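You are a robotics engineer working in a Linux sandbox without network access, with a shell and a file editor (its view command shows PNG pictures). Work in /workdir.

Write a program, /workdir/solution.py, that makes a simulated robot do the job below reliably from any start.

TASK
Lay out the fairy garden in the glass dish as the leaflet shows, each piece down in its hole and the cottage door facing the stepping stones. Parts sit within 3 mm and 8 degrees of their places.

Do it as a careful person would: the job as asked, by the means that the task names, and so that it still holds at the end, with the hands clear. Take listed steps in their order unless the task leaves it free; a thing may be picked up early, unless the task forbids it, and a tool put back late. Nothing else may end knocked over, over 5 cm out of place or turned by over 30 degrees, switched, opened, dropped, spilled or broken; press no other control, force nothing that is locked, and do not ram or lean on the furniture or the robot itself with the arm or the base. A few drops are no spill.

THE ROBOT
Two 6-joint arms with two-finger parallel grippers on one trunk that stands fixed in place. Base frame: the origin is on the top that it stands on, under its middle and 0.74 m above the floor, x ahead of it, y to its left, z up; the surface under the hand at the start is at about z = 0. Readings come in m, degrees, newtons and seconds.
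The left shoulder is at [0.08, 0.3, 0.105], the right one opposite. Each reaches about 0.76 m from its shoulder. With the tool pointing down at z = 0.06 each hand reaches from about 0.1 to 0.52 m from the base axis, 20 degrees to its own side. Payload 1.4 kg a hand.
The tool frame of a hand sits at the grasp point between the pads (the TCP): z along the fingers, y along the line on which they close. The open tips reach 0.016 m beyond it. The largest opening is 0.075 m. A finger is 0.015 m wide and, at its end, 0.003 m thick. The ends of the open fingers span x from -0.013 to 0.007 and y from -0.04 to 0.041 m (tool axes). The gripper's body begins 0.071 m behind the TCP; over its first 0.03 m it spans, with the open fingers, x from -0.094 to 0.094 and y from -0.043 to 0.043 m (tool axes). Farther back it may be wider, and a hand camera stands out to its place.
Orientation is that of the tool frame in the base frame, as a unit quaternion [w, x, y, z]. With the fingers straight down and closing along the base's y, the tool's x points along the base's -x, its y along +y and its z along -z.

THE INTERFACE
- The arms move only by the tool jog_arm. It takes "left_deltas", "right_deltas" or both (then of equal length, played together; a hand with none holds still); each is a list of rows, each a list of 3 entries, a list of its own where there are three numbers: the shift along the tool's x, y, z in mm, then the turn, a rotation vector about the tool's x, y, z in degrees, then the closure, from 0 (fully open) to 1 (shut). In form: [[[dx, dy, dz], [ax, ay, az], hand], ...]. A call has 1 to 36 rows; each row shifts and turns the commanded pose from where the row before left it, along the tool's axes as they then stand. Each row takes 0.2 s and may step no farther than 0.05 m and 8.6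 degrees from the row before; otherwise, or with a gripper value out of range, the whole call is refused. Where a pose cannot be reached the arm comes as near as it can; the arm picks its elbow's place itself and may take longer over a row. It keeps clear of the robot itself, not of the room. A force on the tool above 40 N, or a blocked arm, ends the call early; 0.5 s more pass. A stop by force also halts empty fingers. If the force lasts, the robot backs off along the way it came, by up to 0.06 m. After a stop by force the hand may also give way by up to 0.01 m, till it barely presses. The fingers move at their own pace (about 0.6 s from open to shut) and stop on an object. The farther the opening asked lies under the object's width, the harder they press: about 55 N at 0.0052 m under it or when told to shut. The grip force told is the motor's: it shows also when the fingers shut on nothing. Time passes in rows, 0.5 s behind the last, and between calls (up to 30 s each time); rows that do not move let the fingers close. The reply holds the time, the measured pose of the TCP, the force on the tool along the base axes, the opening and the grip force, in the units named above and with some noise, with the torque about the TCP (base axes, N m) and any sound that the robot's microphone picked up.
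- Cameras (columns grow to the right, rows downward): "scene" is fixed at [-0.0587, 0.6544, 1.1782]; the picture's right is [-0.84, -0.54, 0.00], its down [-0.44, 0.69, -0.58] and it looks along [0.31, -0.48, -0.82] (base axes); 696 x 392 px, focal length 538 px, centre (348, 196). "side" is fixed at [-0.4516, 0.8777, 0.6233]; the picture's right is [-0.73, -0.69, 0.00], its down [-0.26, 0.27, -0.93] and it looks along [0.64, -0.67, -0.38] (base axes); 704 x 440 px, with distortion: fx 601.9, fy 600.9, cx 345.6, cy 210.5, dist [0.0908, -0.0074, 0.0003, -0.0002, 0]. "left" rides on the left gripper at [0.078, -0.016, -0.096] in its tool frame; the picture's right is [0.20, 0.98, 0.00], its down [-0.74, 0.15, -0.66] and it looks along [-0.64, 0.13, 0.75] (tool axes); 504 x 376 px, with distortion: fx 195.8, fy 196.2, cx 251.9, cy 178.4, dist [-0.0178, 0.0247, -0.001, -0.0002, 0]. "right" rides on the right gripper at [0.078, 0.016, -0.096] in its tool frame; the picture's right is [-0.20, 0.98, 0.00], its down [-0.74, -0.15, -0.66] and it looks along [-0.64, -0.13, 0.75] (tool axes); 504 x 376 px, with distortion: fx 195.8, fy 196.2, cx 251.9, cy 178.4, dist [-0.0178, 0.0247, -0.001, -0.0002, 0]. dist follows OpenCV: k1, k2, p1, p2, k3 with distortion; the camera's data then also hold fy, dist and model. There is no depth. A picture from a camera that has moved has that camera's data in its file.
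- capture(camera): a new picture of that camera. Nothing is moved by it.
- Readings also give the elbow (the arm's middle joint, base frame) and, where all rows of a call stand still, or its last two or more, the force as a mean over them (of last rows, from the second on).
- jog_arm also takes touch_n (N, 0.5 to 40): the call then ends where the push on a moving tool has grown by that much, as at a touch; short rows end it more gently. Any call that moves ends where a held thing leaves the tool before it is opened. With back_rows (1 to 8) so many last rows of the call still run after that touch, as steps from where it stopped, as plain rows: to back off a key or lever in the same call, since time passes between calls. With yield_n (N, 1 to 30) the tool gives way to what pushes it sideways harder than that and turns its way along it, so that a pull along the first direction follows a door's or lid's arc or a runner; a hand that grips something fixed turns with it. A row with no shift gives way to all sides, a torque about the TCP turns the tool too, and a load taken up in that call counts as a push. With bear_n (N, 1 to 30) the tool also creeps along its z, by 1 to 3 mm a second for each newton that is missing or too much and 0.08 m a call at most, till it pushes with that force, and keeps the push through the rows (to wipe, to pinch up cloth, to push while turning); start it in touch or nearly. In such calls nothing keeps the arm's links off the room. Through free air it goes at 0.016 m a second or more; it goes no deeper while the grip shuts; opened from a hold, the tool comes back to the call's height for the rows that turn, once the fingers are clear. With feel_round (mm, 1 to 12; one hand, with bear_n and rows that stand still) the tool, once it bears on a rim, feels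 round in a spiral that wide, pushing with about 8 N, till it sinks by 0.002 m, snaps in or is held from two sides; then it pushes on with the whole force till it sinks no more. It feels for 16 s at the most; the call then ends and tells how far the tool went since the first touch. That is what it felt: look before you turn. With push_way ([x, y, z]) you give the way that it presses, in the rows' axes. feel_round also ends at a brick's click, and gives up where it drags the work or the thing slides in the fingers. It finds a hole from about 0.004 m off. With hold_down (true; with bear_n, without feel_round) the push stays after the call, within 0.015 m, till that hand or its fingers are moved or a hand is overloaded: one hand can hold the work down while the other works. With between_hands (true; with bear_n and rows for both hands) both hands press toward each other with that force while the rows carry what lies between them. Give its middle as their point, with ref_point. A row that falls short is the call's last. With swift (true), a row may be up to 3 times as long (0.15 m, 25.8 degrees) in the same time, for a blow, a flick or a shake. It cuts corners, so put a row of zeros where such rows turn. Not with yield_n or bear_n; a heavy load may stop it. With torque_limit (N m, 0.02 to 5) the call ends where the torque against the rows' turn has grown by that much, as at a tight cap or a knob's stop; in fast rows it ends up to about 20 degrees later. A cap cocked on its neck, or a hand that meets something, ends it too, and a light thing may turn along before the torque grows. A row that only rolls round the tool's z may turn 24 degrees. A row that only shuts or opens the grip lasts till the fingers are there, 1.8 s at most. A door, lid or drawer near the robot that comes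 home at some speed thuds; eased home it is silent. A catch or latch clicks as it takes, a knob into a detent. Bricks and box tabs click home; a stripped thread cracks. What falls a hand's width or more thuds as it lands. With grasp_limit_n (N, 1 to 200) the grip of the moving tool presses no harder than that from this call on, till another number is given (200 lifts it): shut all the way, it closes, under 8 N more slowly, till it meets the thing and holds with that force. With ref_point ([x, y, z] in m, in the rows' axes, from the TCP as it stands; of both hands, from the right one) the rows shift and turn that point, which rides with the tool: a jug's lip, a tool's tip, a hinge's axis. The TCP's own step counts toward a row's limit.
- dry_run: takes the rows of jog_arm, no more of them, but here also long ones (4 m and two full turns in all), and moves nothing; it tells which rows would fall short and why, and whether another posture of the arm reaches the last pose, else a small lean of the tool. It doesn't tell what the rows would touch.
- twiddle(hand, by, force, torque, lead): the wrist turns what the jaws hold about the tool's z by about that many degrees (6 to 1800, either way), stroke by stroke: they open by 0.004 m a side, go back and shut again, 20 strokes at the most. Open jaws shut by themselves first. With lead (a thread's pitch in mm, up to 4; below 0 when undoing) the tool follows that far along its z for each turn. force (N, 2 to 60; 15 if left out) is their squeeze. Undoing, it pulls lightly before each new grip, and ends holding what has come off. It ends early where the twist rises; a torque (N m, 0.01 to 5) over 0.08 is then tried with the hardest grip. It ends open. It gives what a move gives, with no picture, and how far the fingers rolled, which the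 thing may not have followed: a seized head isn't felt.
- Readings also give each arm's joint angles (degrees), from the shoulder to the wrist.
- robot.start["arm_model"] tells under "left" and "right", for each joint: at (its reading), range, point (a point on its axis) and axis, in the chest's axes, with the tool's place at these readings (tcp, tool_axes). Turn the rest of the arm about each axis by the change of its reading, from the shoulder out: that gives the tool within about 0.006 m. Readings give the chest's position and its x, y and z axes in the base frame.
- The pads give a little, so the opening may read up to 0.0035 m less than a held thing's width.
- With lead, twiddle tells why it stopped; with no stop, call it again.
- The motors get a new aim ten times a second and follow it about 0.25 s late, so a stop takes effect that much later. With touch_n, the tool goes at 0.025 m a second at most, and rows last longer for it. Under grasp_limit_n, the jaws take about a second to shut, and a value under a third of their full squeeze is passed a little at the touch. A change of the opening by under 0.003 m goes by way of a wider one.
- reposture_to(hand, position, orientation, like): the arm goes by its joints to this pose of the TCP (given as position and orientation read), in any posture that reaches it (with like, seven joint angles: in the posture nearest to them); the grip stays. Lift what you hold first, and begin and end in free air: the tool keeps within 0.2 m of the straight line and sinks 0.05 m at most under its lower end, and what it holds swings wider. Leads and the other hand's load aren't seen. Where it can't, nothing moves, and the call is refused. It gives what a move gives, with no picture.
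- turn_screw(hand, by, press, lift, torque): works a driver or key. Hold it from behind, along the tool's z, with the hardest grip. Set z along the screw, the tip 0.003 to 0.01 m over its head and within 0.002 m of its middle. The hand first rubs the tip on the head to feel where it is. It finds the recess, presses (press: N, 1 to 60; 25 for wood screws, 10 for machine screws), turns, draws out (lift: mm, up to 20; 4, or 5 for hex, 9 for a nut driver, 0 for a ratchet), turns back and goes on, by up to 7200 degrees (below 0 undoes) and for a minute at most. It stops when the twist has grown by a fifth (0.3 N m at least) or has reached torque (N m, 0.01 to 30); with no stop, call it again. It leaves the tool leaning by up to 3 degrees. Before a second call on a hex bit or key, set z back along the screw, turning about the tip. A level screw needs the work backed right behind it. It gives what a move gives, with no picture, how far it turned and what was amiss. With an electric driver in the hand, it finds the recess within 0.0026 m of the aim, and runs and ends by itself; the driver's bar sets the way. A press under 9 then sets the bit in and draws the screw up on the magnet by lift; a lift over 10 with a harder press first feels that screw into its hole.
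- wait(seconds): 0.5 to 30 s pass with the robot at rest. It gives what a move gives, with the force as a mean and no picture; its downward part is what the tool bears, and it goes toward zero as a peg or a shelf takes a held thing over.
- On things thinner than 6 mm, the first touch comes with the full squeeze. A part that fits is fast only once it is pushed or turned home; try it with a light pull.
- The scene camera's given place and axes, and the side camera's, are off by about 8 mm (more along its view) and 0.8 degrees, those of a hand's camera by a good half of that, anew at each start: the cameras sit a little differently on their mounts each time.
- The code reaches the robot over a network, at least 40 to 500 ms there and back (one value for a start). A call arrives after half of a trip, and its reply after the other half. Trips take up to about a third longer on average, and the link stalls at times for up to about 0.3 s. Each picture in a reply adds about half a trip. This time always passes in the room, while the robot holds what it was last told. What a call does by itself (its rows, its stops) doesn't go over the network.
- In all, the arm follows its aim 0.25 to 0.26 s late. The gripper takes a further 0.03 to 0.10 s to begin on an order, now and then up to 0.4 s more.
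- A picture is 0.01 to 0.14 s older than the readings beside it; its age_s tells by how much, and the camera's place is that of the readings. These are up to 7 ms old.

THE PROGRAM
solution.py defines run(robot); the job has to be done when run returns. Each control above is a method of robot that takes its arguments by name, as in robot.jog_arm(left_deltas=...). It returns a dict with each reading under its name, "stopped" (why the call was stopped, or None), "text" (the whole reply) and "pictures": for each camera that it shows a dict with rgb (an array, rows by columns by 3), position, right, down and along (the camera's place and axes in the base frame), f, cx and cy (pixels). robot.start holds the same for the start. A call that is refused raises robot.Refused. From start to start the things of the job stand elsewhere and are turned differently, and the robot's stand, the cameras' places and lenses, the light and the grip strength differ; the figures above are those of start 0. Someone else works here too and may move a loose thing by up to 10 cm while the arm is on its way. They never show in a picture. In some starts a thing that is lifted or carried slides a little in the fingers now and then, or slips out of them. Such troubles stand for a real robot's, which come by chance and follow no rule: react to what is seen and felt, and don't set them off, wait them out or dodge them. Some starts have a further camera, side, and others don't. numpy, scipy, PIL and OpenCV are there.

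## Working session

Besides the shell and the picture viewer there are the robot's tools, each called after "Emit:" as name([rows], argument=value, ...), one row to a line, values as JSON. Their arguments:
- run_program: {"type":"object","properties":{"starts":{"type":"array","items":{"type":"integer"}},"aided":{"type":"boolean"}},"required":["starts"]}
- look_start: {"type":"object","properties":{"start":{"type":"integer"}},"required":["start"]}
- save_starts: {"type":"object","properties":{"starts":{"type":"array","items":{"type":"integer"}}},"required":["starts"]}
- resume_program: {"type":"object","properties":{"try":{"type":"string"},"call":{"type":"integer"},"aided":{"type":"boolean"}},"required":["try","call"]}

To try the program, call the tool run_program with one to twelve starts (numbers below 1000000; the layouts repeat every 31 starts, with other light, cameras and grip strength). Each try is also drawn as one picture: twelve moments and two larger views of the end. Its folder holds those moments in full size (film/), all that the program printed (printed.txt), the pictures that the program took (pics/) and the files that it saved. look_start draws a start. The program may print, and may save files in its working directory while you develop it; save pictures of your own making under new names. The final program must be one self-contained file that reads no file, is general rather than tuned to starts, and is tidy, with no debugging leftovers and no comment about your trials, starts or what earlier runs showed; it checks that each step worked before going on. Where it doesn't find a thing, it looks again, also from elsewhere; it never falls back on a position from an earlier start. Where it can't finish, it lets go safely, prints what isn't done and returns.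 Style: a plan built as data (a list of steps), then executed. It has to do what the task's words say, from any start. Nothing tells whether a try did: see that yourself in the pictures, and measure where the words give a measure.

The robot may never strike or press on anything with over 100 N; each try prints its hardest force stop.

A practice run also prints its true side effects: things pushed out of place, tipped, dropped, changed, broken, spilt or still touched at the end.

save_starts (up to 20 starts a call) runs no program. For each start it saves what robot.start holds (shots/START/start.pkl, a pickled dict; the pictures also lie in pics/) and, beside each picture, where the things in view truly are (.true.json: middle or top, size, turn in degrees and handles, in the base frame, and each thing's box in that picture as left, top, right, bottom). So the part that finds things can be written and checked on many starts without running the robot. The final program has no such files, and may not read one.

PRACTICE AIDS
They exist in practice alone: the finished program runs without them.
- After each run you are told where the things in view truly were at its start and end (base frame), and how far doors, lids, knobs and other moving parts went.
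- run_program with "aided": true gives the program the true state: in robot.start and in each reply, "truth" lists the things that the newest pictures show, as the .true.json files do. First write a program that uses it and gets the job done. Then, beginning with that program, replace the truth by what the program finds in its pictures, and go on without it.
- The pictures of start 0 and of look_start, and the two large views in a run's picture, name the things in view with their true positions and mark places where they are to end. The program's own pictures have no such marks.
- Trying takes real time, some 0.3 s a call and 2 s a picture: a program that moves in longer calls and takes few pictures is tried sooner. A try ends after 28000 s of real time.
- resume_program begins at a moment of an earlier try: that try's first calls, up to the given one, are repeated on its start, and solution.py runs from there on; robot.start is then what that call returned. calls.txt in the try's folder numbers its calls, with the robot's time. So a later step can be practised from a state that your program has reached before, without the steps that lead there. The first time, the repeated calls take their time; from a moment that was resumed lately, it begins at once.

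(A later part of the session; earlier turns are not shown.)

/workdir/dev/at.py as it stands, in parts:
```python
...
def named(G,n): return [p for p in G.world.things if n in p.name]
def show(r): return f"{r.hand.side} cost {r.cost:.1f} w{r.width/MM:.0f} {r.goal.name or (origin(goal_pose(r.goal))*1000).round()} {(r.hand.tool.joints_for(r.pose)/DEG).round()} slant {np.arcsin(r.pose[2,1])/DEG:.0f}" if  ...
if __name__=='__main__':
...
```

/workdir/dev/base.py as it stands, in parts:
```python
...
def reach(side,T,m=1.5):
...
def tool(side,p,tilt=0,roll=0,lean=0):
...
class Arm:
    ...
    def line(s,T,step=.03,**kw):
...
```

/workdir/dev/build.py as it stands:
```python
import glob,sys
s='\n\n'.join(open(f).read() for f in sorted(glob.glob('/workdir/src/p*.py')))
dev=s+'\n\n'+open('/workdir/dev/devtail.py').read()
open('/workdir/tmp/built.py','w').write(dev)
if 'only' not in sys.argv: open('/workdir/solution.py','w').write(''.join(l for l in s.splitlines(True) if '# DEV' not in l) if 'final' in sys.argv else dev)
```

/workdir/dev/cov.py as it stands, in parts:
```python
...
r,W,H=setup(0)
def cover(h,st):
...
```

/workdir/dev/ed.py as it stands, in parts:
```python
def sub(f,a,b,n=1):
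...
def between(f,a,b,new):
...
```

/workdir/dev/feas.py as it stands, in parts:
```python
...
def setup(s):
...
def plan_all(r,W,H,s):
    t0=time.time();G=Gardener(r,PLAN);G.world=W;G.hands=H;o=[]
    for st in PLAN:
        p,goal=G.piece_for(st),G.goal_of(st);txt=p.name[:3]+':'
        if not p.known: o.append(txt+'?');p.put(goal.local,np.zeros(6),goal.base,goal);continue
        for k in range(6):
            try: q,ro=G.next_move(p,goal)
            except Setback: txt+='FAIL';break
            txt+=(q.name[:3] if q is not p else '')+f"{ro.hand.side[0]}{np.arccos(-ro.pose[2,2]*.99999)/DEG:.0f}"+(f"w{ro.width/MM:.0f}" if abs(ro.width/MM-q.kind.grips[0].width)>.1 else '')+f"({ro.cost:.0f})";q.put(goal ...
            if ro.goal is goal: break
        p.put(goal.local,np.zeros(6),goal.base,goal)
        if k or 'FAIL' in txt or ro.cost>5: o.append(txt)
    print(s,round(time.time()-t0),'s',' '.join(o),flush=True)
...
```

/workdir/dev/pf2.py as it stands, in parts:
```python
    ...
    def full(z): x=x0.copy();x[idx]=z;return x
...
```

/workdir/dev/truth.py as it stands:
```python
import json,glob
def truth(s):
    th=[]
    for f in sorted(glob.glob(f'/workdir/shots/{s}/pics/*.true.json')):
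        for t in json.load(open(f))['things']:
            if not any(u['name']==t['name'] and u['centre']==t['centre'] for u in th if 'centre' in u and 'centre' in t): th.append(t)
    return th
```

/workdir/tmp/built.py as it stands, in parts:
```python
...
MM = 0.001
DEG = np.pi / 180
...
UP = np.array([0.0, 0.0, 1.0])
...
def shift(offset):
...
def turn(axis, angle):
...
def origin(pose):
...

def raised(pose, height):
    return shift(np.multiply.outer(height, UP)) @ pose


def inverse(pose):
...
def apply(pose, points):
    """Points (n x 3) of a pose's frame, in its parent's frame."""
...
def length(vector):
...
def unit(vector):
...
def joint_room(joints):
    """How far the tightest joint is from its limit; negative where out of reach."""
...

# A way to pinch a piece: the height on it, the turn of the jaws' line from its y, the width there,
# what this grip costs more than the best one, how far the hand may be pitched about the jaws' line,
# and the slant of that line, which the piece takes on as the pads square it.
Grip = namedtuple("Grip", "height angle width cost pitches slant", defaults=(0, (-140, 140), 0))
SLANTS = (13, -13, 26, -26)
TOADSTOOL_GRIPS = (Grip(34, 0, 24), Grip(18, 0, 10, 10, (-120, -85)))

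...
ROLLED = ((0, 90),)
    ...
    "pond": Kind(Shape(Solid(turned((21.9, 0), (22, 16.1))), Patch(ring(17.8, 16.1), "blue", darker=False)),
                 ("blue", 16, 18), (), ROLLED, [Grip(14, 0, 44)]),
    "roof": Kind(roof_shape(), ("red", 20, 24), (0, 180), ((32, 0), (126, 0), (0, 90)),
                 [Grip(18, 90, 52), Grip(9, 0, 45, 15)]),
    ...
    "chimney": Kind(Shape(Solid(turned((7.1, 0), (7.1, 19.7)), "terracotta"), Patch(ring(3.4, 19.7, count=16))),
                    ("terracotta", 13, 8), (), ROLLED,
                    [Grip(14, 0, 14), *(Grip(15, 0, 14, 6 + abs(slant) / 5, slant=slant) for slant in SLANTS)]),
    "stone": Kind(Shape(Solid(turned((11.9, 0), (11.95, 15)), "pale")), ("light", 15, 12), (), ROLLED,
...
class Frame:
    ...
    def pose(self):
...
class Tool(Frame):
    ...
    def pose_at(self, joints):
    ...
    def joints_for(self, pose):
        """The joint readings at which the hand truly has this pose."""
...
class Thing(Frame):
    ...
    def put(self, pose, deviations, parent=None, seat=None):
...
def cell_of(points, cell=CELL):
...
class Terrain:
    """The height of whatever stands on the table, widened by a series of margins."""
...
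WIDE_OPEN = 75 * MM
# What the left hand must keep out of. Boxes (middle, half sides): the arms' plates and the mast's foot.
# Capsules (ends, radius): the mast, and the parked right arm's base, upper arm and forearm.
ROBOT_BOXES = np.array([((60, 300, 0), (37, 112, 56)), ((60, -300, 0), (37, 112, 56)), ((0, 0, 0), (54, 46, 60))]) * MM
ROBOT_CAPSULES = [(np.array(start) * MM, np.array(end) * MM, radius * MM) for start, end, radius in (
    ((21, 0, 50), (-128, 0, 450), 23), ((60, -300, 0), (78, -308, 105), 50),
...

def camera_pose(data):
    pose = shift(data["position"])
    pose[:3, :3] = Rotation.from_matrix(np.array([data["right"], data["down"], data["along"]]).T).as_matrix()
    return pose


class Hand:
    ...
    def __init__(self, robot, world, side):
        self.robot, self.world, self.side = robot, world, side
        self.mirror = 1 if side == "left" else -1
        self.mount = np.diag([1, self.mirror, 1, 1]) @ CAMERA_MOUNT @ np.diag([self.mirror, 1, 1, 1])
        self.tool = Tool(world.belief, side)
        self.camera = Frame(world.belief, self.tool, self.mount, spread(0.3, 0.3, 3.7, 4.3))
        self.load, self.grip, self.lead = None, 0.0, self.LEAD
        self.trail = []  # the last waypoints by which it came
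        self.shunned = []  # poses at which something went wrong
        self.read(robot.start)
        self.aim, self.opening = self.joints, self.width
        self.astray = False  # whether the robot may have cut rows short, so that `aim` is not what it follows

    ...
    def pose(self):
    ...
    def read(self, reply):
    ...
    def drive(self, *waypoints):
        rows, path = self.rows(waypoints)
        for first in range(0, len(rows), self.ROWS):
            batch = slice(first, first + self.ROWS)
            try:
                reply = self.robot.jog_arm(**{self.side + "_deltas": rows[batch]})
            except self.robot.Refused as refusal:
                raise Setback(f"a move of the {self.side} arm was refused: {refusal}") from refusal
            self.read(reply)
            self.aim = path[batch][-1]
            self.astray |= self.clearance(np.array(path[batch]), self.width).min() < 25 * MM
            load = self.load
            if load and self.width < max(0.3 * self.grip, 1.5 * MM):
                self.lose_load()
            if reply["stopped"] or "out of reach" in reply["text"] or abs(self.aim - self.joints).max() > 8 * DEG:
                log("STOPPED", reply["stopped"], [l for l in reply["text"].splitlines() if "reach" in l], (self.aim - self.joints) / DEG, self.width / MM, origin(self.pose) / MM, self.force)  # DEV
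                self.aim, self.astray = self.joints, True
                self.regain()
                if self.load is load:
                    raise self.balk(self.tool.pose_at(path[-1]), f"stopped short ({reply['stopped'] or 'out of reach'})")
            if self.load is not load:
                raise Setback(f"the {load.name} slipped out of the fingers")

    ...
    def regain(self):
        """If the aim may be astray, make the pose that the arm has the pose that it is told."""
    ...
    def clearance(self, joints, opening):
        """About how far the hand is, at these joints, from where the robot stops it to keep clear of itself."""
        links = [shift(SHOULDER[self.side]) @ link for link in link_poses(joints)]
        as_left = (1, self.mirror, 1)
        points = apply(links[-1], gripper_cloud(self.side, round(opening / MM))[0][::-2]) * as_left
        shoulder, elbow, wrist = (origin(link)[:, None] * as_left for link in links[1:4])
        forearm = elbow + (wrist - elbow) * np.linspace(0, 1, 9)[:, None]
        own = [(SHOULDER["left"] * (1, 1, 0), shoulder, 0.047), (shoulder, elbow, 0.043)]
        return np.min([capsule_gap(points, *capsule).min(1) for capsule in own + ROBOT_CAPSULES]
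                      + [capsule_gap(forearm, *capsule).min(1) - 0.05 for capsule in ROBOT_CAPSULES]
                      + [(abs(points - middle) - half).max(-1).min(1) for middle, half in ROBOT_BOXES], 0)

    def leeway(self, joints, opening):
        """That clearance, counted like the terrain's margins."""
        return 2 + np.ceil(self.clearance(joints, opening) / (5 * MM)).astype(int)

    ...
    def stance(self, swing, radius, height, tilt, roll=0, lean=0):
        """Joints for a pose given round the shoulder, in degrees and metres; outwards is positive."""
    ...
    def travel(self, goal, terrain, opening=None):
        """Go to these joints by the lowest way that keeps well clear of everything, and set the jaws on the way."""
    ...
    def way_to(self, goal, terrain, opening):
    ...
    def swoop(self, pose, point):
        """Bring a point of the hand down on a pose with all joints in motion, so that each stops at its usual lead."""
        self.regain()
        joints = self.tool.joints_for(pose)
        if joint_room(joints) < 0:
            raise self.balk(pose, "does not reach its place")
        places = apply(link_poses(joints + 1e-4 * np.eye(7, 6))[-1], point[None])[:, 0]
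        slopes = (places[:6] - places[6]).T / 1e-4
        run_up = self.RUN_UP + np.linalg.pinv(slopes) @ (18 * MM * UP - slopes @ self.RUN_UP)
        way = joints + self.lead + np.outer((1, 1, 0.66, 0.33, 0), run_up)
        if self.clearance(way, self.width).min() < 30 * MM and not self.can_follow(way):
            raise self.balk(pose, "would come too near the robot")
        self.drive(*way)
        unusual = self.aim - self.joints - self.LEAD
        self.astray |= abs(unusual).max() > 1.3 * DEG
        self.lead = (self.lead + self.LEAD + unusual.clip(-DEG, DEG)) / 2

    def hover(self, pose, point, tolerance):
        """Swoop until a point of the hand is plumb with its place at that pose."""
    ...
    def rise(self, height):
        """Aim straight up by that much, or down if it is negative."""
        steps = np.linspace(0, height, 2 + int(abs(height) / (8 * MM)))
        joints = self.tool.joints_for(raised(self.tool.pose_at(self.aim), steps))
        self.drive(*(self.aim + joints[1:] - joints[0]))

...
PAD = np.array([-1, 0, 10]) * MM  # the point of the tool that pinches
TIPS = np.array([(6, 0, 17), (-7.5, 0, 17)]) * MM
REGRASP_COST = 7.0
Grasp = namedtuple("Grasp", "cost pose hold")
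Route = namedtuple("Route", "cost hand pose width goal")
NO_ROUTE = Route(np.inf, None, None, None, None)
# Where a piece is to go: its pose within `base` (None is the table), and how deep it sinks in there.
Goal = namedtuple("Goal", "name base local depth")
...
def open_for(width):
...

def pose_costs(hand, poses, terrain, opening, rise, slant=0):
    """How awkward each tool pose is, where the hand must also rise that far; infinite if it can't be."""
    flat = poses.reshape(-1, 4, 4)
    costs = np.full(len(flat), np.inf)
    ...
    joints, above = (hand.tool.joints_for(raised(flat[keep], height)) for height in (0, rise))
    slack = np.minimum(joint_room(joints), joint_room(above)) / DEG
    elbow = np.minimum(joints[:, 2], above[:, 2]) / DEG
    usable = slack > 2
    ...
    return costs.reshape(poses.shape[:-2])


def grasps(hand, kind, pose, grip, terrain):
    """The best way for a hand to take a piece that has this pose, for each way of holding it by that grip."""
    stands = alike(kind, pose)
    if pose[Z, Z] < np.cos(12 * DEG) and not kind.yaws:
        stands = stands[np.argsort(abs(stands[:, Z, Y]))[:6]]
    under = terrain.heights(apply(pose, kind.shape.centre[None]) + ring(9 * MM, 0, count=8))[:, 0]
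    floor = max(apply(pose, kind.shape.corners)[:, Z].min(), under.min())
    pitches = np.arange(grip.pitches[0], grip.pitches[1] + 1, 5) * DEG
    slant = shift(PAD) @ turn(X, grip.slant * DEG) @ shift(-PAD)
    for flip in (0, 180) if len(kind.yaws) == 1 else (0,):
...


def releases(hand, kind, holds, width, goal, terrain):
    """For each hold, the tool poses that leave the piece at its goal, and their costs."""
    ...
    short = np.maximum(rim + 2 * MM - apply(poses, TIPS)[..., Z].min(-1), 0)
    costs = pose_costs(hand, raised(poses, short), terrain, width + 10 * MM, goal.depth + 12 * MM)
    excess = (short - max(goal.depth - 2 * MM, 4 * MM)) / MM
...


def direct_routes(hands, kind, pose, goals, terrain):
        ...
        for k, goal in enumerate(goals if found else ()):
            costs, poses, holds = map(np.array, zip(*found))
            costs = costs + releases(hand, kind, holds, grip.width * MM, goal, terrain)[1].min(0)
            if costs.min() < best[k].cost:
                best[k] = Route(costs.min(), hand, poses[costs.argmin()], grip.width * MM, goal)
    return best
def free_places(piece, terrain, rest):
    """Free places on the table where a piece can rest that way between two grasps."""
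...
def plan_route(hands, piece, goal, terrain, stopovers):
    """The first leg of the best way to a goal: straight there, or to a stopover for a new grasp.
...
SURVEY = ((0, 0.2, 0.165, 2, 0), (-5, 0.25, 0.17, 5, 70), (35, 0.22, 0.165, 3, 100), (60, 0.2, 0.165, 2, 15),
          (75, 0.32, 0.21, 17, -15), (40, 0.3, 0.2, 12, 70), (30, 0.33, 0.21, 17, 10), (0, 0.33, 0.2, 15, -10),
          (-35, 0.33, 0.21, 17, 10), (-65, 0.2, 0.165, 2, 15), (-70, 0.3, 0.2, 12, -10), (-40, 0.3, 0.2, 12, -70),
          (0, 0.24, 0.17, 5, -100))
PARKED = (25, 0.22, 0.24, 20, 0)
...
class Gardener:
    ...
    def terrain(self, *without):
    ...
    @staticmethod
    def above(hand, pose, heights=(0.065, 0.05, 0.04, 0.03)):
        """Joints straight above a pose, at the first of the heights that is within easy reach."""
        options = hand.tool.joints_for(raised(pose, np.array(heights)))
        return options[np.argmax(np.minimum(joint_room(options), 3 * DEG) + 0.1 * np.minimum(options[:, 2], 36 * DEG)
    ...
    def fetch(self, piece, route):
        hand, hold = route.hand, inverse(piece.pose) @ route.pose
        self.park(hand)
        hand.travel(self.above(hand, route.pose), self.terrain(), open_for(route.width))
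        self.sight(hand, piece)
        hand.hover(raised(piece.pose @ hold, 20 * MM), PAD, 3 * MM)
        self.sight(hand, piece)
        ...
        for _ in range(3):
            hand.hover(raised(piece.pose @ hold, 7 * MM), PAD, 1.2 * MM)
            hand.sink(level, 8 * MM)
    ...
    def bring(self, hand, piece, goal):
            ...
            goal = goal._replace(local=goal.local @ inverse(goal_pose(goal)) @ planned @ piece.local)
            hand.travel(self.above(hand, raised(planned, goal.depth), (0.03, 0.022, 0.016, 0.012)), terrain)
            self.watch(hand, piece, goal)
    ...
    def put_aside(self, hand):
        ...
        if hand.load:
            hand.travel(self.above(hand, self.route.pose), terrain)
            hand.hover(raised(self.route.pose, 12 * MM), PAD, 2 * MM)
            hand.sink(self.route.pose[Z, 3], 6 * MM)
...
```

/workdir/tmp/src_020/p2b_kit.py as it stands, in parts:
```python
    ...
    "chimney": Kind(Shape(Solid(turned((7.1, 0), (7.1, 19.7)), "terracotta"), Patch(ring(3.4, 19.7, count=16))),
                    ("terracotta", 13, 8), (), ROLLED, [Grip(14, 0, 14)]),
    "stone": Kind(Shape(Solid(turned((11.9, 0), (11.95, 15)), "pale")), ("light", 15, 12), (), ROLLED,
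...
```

```bash
cd /workdir && cp -r src tmp/src_026 && cat dev/ed.py && grep -n "hand.load, hand.grip\|self.route, self.retry" src/p8*.py && cd dev && python - <<'E'
from ed import *
between('p6','# What the left hand must keep out of.','ROBOT_CAPSULES =','''# What the robot keeps the left hand out of. Drums (x, y, radius, bottom, top): over the arms' plates, and the
# mast's foot. Capsules (ends, radius): the mast, and the parked right arm's base, upper arm and forearm.
ROBOT_DRUMS = np.array([*((60, y, 46, 31, 59) for y in (369, 231, -231, -369)), (0, 0, 54, 0, 49), (0, 0, 38, 0, 90)]) * MM
''')
sub('p6','''                      + [(abs(points - middle) - half).max(-1).min(1) for middle, half in ROBOT_BOXES], 0)''','''                      + [drum_gap(points, *drum).min(1) for drum in ROBOT_DRUMS], 0)''')
sub('p6','''def camera_pose(data):''','''def drum_gap(points, x, y, radius, bottom, top):
    """About how far each point stays outside an upright drum."""
    return np.maximum(length(points[..., :2] - (x, y)) - radius, np.maximum(bottom - points[..., Z], points[..., Z] - top))


def camera_pose(data):''')
sub('p6','shoulder, 0.047), (shoulder, elbow, 0.043)]','shoulder, 0.048), (shoulder, elbow, 0.042)]')
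sub('p6','return 2 + np.ceil(self.clearance(joints, opening) / (5 * MM)).astype(int)','return 1 + np.ceil(self.clearance(joints, opening) / (4 * MM)).astype(int)')
sub('p6','''        self.trail = []  # the last''','''        self.approach = UP  # the line of its short moves, per unit of height
        self.trail = []  # the last''')
sub('p6','''        self.regain()
        way = self.way_to(''','''        self.regain()
        self.approach = UP
        way = self.way_to(''')
sub('p6','(18 * MM * UP - slopes @ self.RUN_UP)','(18 * MM * unit(self.approach) - slopes @ self.RUN_UP)')
sub('p6','''        """Aim straight up by that much, or down if it is negative."""''','''        """Aim higher by that much along the line of approach, or lower if it is negative."""''')
sub('p6','raised(self.tool.pose_at(self.aim), steps))','raised(self.tool.pose_at(self.aim), steps, self.approach))')
sub('p1','''def raised(pose, height):
    return shift(np.multiply.outer(height, UP)) @ pose''','''def raised(pose, height, line=UP):
    return shift(np.multiply.outer(height, line)) @ pose''')
between('p2b','# A way to pinch a piece','TOADSTOOL_GRIPS','''# A way to pinch a piece: the height on it, the turn of the jaws' line from its y, the width there,
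# what this grip costs more than the best one, and how far the hand may be pitched about the jaws' line.
Grip = namedtuple("Grip", "height angle width cost pitches", defaults=(0, (-140, 140)))
''')
sub('p2b','''                    ("terracotta", 13, 8), (), ROLLED,
                    [Grip(14, 0, 14), *(Grip(15, 0, 14, 6 + abs(slant) / 5, slant=slant) for slant in SLANTS)]),''','''                    ("terracotta", 13, 8), (), ROLLED, [Grip(14, 0, 14)]),''')
sub('p2b',''' (), ROLLED,
                  [Grip(13.5, 0, 24), *(Grip(14, 0, 24, 12, slant=slant) for slant in SLANTS[:2])]),''',''' (), ROLLED,
                  [Grip(13.5, 0, 24)]),''')
sub('p7','''Grasp = namedtuple("Grasp", "cost pose hold")
Route = namedtuple("Route", "cost hand pose width goal")
NO_ROUTE = Route(np.inf, None, None, None, None)''','''Grasp = namedtuple("Grasp", "cost pose approach hold")
Route = namedtuple("Route", "cost hand pose approach width goal", defaults=(None,) * 5)
NO_ROUTE = Route(np.inf)''')
between('p7','def pose_costs(','    slack = np.minimum(','''def pose_costs(hand, poses, terrain, opening, lift):
    """How awkward each tool pose is, where the hand must also get away by that lift; infinite if it can't be."""
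    flat, lifted = poses.reshape(-1, 4, 4), (shift(lift) @ poses).reshape(-1, 4, 4)
    costs = np.full(len(flat), np.inf)
    keep = np.flatnonzero((flat[:, Z, Z] < -0.4) & (abs(flat[:, Z, Y]) < 0.3))
    joints, above = hand.tool.joints_for(flat[keep]), hand.tool.joints_for(lifted[keep])
''')
between('p7','def grasps(','    stands = alike','''def grasps(hand, kind, pose, grip, terrain):
    """The best way for a hand to take a piece that has this pose, for each way of holding it by that grip.

    The hand comes from straight above or, to get under one of the robot's drums, along its fingers.
    """
''')
between('p7','    slant = shift(PAD) @','def releases(','''    by_drum = min(drum_gap(origin(pose) + 45 * MM * UP, *drum) for drum in ROBOT_DRUMS) < 25 * MM
    for flip, axial in itertools.product((0, 180) if len(kind.yaws) == 1 else (0,), range(1 + by_drum)):
        holds = shift(grip.height * MM * UP) @ turn(Z, (grip.angle + flip) * DEG) @ turn(Y, np.pi + pitches) @ shift(-PAD)
        poses = stands[:, None] @ holds
        poses = raised(poses, np.maximum(floor + 1.2 * MM - apply(poses, TIPS)[..., Z].min(-1), 0))
        lines = np.where(axial, poses[..., :3, Z] / np.minimum(poses[..., Z, Z, None], -0.4), UP)
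        costs = grip.cost + 4 * axial + pose_costs(hand, poses, terrain, open_for(grip.width * MM), 30 * MM * lines)
        for k, best in enumerate(costs.argmin(0)):
            if np.isfinite(costs[best, k]):
                yield Grasp(costs[best, k], poses[best, k], lines[best, k], inverse(stands[best]) @ poses[best, k])


''')
sub('p7','width + 10 * MM, goal.depth + 12 * MM)','width + 10 * MM, (goal.depth + 12 * MM) * UP)')
sub('p7','costs, poses, holds = map(','costs, poses, lines, holds = map(')
sub('p7','hand, poses[costs.argmin()], grip.width','hand, poses[costs.argmin()], lines[costs.argmin()], grip.width')
sub('p8','''    def above(hand, pose, heights=(0.065, 0.05, 0.04, 0.03)):
        """Joints straight above a pose, at the first of the heights that is within easy reach."""
        options = hand.tool.joints_for(raised(pose, np.array(heights)))''','''    def above(hand, pose, line, distances=(0.065, 0.05, 0.04, 0.03)):
        """Joints back from a pose along a line, at the first of the distances that is within easy reach."""
        options = hand.tool.joints_for(raised(pose, np.array(distances), unit(line)))''')
sub('p8','''        hand, hold = route.hand, inverse(piece.pose) @ route.pose
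''','''        hand, line, hold = route.hand, route.approach, inverse(piece.pose) @ route.pose
''')
sub('p8','''self.above(hand, route.pose), self.terrain(), open_for(route.width))
''','''self.above(hand, route.pose, line), self.terrain(), open_for(route.width))
        hand.approach = line
''')
sub('p8','raised(piece.pose @ hold, 20 * MM)','raised(piece.pose @ hold, 20 * MM, line)')
sub('p8','raised(piece.pose @ hold, 7 * MM)','raised(piece.pose @ hold, 7 * MM, unit(line))')
sub('p8','raised(planned, goal.depth), (0.03,','raised(planned, goal.depth), UP, (0.03,')
sub('p8','''            hand.travel(self.above(hand, self.route.pose), terrain)
            hand.hover(raised(self.route.pose, 12 * MM), PAD, 2 * MM)''','''            hand.travel(self.above(hand, self.route.pose, self.route.approach), terrain)
            hand.approach = self.route.approach
            hand.hover(raised(self.route.pose, 12 * MM, hand.approach), PAD, 2 * MM)''')
E
sed -i 's/ slant {np.arcsin(r.pose\[2,1\])\/DEG:.0f}/ line {r.approach}/' at.py
sed -i 's/f"({ro.cost:.0f})"/f"({ro.cost:.0f})"+"A"*int(length(ro.approach)>1.01)/' feas.py
(python feas.py $(seq 0 2 30) > ../tmp/f0.txt &  python feas.py $(seq 1 2 29) > ../tmp/f1.txt; wait); sort -n ../tmp/f0.txt ../tmp/f1.txt
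```

```text
def sub(f,a,b,n=1):
    f=find(f);s=open(f).read();assert a in s,(f,a);assert n==0 or s.count(a)==1,('many',a);open(f,'w').write(s.replace(a,b))
def between(f,a,b,new):
    f=find(f);s=open(f).read();i=s.index(a);j=s.index(b,i+1) if b else len(s);open(f,'w').write(s[:i]+new+s[j:])
def find(f):
    import glob
    return f if '/' in f else glob.glob(f'/workdir/src/{f}_*.py')[0]
142:        hand.load, hand.grip = piece, hand.width
144:        self.route, self.retry = route._replace(pose=hand.pose), True
0 1 s chi:r20(7) yel:r25(7) fer:?
1 3 s sto:l35(15)l0(0) yel:FAIL mos:l50(64)
2 1 s roo:r10(6)
3 2 s mos:l10(5)
4 4 s red:r5(10)l5(2) fen:r30(8)
5 2 s chi:r25(16)A
6 3 s roo:r0(13)l5(1) yel:r15(8)
7 2 s 
8 2 s 
9 2 s 
10 3 s cot:r15(9)r0w44(0) fen:r15(8)
11 4 s cot:r0(8)l0(0) fen:r25(7)
12 2 s 
13 3 s cot:r0(8)l0(1) roo:r20(7) chi:? mos:l5(7)
14 4 s red:r0(9)l10(1) fen:l20(6)
15 2 s 
16 2 s 
17 6 s chi:r30(9) yel:r20(6) red:r0(9)l10(2) fen:r25w4(18)
18 2 s roo:r15(11)r5(1)
19 3 s roo:r20(15)l0(0) red:r40(14) fen:r40w4(27)
20 2 s 
21 3 s cot:r5(8)l0(0)
22 3 s sto:FAIL cot:r20(11)l0(0) fen:l30(15)
23 3 s fer:l40(18)l0(1)
24 2 s sto:l30(10)
25 4 s cot:r5w44(8)
26 2 s roo:r15w45(26)l5(1) fen:r30w4(20)
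27 2 s cot:r30w44(9) red:r15(7)
28 3 s roo:r10(10)l5(1) red:r15(6)
29 2 s 
30 2 s cot:r25(5) red:FAIL
```

```bash
cd /workdir && mv src src_new && cp -r tmp/src_026 src && (cd dev && python - <<'E'
s=open('feas.py').read().replace('+"A"*int(length(ro.approach)>1.01)','')
open('feas_old.py','w').write(s)
E
python feas_old.py 1 22 30 5 26 19; rm feas_old.py); rm -r src; mv src_new src; cd dev; python - <<'E'
from truth import truth
import numpy as np
for s in (1,22,30):
    print(s,[(t['name'].split()[-1][:5],*(np.array(t['centre'])*1000).round().astype(int).tolist()) for t in truth(s) if 'centre' in t])
E
```

```text
1 3 s sto:l35(15)l0(0) yel:FAIL mos:l50(64)
22 3 s sto:l46(42) cot:r20(11)l0(0) fen:l30(10)
30 2 s cot:r25(5) red:FAIL
5 4 s chi:r25(12)
26 2 s roo:r15w45(26)l5(1) fen:r30w4(20)
19 3 s roo:r20(15)l0(0) red:r40(14) fen:r40w4(27)
1 [('dish', 131, 536, 28), ('stone', 299, 845, 8), ('stone', 244, 795, 8), ('pond', 341, 720, 8), ('plug', 365, 879, 18), ('cotta', 275, 382, 21), ('fern', 333, 644, 41), ('fern', 198, 702, 41), ('toads', 124, 193, 23), ('toads', 373, 134, 23), ('toads', 219, 150, 21), ('fence', 245, 89, 30), ('fence', 235, 56, 30), ('roof', 340, 298, 21), ('pot', 161, -27, 10), ('tube', 345, -223, 66)]
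22 [('dish', 333, 209, 28), ('stone', 501, 393, 8), ('stone', 179, 245, 8), ('pond', 425, 438, 8), ('plug', 317, 444, 18), ('cotta', 557, -147, 21), ('fern', 374, 598, 41), ('fern', 149, 407, 41), ('toads', 198, -88, 23), ('toads', 235, -160, 23), ('toads', 261, 7, 23), ('fence', 334, -193, 30), ('fence', 335, -228, 30), ('roof', 110, -90, 21), ('pot', 240, -53, 10), ('tube', 395, -297, 66)]
30 [('dish', 340, -16, 28), ('stone', 430, 160, 8), ('stone', 173, 27, 8), ('pond', 406, 381, 8), ('plug', 428, 278, 18), ('cotta', 594, -376, 21), ('fern', 118, 173, 41), ('fern', 160, 345, 41), ('toads', 220, -385, 23), ('toads', 354, -183, 10), ('toads', 554, -279, 23), ('fence', 420, -325, 30), ('fence', 421, -360, 30), ('roof', 185, -70, 21), ('pot', 229, -234, 10), ('holde', 419, -275, 10)]
```

```bash
cd /workdir/dev && python - <<'E'
from truth import truth
import numpy as np
for s in (1,32,5,36):
    print(s,[(t['name'].split()[-1][:5],*(np.array(t['centre'])*1000).round().astype(int).tolist()) for t in truth(s) if 'centre' in t][::4])
E
cat sv.py; python cov.py "list(SURVEY[:10])+[(-100,0.2,0.17,2,0),(-95,0.2,0.17,2,-60)]+list(SURVEY[10:])" | tail -8
```

```text
1 [('dish', 131, 536, 28), ('plug', 365, 879, 18), ('toads', 124, 193, 23), ('fence', 235, 56, 30)]
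32 [('dish', 131, 536, 28), ('plug', 365, 879, 18), ('toads', 124, 193, 23), ('fence', 235, 56, 30)]
5 [('dish', 255, 100, 28), ('plug', 156, 453, 18), ('toads', 172, -124, 23), ('fence', 264, -257, 30)]
36 [('dish', 255, 100, 28), ('plug', 156, 453, 18), ('toads', 172, -124, 23), ('fence', 264, -257, 30)]
from core import *
from rec import tape
NAMES=['pond','stone','stone','cottage','roof','chimney','yellow toadstool','red toadstool','red toadstool','fern','fern','moss','fence','fence']
TN={'pond':'toy pond','stone':'stepping stone','cottage':'toy cottage','roof':'cottage roof','chimney':'chimney pot','fern':'button fern','moss':'moss plug','fence':'picket fence','dish':'planting dish','holder':'ornament holder','leaflet':'fairy garden leaflet'}
def load(run,stop=58):
    W=World(NAMES);B=W.belief;T={h:Tool(B,h) for h in SHOULDER};C={h:Frame(B,T[h],mount(h),spread(.3,.3,4,4)) for h in T};P=[];tr=[]
    for i,(n,k,r) in enumerate(tape(run)):
        if i>stop: break
        tr+=r.get('truth',[])
        if n=='capture':
            h=k['camera'];p=r['pictures'][h]
            P.append(Picture(p,C[h],joint_angles(shift(-SHOULDER[h])@camT(p)@inverse(mount(h))),fingers_shape(75)) if h in T else Picture(p,Frame(B,None,camT(p),spread(.5,.5,7,7))))
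    for h in T:
        for p in [p for p in P if p.camera is C[h]][:3]:
            p.refresh();A,S=B.relation(T[h],C[h]);f=p.match(p.fingers,T[h].pose,S);B.correct(A,*tempered(f,p,p.fingers))
    return W,P,tr
if __name__=='__main__':
  for run in sys.argv[1:]:
    t=time.time();W,P,tr=load(run);W.take_stock(P,FOUND);W.map_clutter(P);o=[]
    for th in W.things:
        c=[u for u in tr if u['name']==TN.get(th.name,th.name)]
        if not th.known: o.append(th.name+' LOST')
        elif c: u=min(c,key=lambda u:length(th.centre-u['centre']));o.append(f"{th.name[:5]} {((th.centre-u['centre'])*1000).round().astype(int)}"+(f" y{(np.arctan2(th.pose[1,0],th.pose[0,0])/DEG-u['yaw']+90)%360-90:.0f}" if th.kind.yaws else '')+(f" t{th.tilt/DEG:.0f}/{u['tilt']}" if u['tilt'] or th.tilt>.1 else ''))
    print(run,round(time.time()-t),'s',' | '.join(o))
(-65, 0.2, 0.165, 2, 15) [-62.  -8. 102.  83.   0. -12.] [67.52] [0.06 0.01 0.15] [0.25 0.19 0.37]
(-100, 0.2, 0.17, 2, 0) [-100.   -7.  101.   84.    0.    0.] [5.09] [-0.05  0.    0.15] [0.09 0.2  0.37]
(-95, 0.2, 0.17, 2, -60) [-105.  -11.  104.   85.   -0.   50.] [22.96] [-0.07  0.01  0.15] [0.13 0.17 0.37]
(-70, 0.3, 0.2, 12, -10) [-71.   7.  79.  82.  -0.   9.] [91.57] [ 0.09 -0.07  0.18] [0.24 0.13 0.42]
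(-40, 0.3, 0.2, 12, -70) [-48.   1.  87.  80.  -2.  62.] [151.49] [0.18 0.01 0.18] [0.34 0.22 0.41]
(0, 0.24, 0.17, 5, -100) [-11. -11. 105.  82.  -1.  89.] [128.46] [0.21 0.2  0.15] [0.36 0.4  0.37]
old [346. 382. 400. 406. 408. 409. 460. 462. 467. 469. 469. 477. 478. 478. 484. 486. 490. 495. 502. 503. 503. 503. 508. 511.]
new [346. 382. 400. 406. 408. 409. 460. 462. 467. 469. 469. 477. 478. 478. 484. 486. 490. 495. 503. 503. 503. 508. 511. 515.]
```

View /workdir/tmp/a.png

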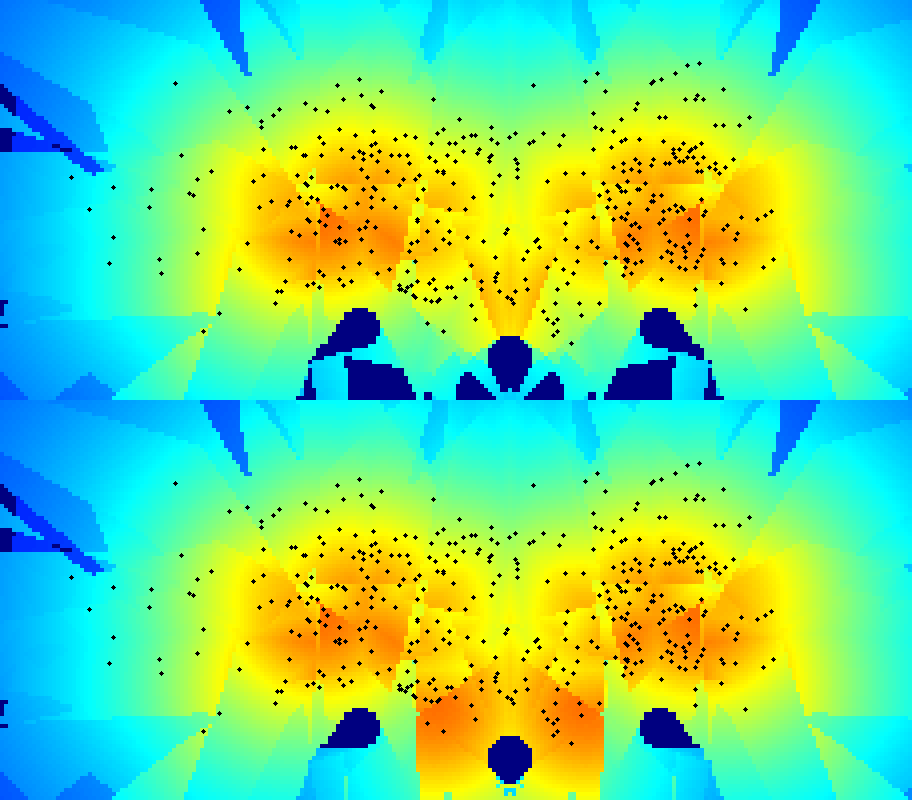

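```bash
cd /workdir/dev && cat > cov3.py <<'E'
from cov import *
h=H[0]
pts=np.array([(-.013,.07),(-.025,.12),(.03,.12),(.11,.08),(0,.18),(.06,.06)])
for st in [(-85,.18,.165,2,60),(-90,.18,.165,2,80),(-100,.18,.165,2,70),(-90,.17,.165,2,0),(-100,.16,.16,2,0),(-100,.17,.165,2,-50),(-90,.18,.165,2,-70),(-95,.18,.165,2,-60),(-110,.17,.165,2,-70),(-80,.2,.165,2,-70)]:
    s,q=cover(h,st);c=[]
    for v in np.linspace(-1,1,5):
        var=np.array([8,0,0,0,20])*v;qq=h.stance(*(st+var));Q=np.vstack([np.linspace(h.stance(*(SURVEY[9]+var)),qq,12),np.linspace(qq,h.stance(*(SURVEY[10]+var)),12)]);c.append((h.clearance(Q,.075).min()*1000,joint_room(qq)/DEG))
    print(st,(q/DEG).round(),np.min(c,0),[int(s[tuple(cell_of(p)//2)]) for p in pts])
E
python cov3.py
```

```text
(-85, 0.18, 0.165, 2, 60) [-74. -16. 109.  85.   0. -49.] [54.3   2.33] [749, 0, 769, 691, 0, 719]
(-90, 0.18, 0.165, 2, 80) [-77. -18. 111.  86.   0. -67.] [51.4   1.28] [763, 778, 761, 681, 758, 722]
(-100, 0.18, 0.165, 2, 70) [-88. -17. 110.  85.   0. -58.] [19.79  1.84] [737, 769, 737, 639, 762, 679]
(-90, 0.17, 0.165, 2, 0) [-90. -14. 107.  85.   0.   0.] [19.55  3.34] [667, 711, 733, 672, 763, 662]
(-100, 0.16, 0.16, 2, 0) [-100.  -16.  110.   84.    0.    0.] [10.95  3.83] [666, 717, 732, 659, 776, 652]
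(-100, 0.17, 0.165, 2, -50) [-110.  -16.  109.   85.   -0.   40.] [8.75 2.06] [659, 688, 734, 714, 733, 684]
(-90, 0.18, 0.165, 2, -70) [-102.  -17.  110.   85.   -0.   58.] [19.12  1.84] [643, 658, 718, 737, 694, 691]
(-95, 0.18, 0.165, 2, -60) [-106.  -16.  109.   85.   -0.   49.] [11.59  2.33] [657, 678, 732, 733, 716, 695]
(-110, 0.17, 0.165, 2, -70) [-123.  -19.  111.   86.   -0.   57.] [-0.79  1.04] [691, 711, 756, 0, 740, 717]
(-80, 0.2, 0.165, 2, -70) [-91. -13. 107.  84.  -0.  59.] [28.34  3.2 ] [620, 0, 695, 735, 664, 678]
```

```bash
cd /workdir/dev && python - <<'E'
from ed import *
sub('p8','''(-65, 0.2, 0.165, 2, 15), (-70, 0.3, 0.2, 12, -10), (-40, 0.3, 0.2, 12, -70),
          (0, 0.24, 0.17, 5, -100))''','''(-65, 0.2, 0.165, 2, 15), (-90, 0.18, 0.16, 3, 80), (-82, 0.19, 0.16, 3, -60),
          (-70, 0.3, 0.2, 12, -10), (-40, 0.3, 0.2, 12, -70), (0, 0.24, 0.17, 5, -100))''')
E
sed -i 's/stop=58/stop=66/' sv.py
python - <<'E'
from feas import *
from at import show
for s,p in ((13,(-.013,.07,0)),(13,(-.016,.064,0)),(5,(.104,-.375,0)),(5,(.102,-.366,0))):
    r,W,H=setup(s);c=[t for t in W.pieces if t.name=='chimney'][0];c.put(shift(p),np.zeros(6))
    ro=plan_route(H,c,Goal('x',W.dish,shift((0,.05,.105)),.011),Terrain(W,[c]),lambda p:free_places(p,Terrain(W,[c]),np.eye(4)));print(show(ro),ro.pose[:3,2],ro.hand.clearance(ro.hand.tool.joints_for(raised(ro.pose,np.arange(0,.061,.01),ro.approach)),.031)*1000)
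E
cd .. && python dev/build.py
```

```text
left cost 15.9 w14 x [-141.   -9.  152.   30.  -35.  101.] line [0. 0. 1.] [ 0.29 -0.5  -0.82] [ 1.63  1.64  1.65  1.66  5.99 11.75 17.72]
left cost 17.8 w14 x [-121.   -6.  135.   49.   -5.  107.] line [0. 0. 1.] [ 0.06 -0.06 -1.  ] [-3.95 -3.91 -3.85 -3.79  1.48 10.21 12.4 ]
right cost 21.7 w14 x [ -5.   7. 145.  64.  18. -23.] line [0.77 0.34 1.  ] [-0.59 -0.26 -0.77] [ 0.12 -0.58 -0.24  1.81  4.35  7.49 10.95]
right cost 29.4 w14 x [ -4.   1. 147.  64.  16. -23.] line [0.64 0.28 1.  ] [-0.52 -0.23 -0.82] [-3.66 -4.42 -4.63 -3.58 -1.46  1.43  4.81]
```

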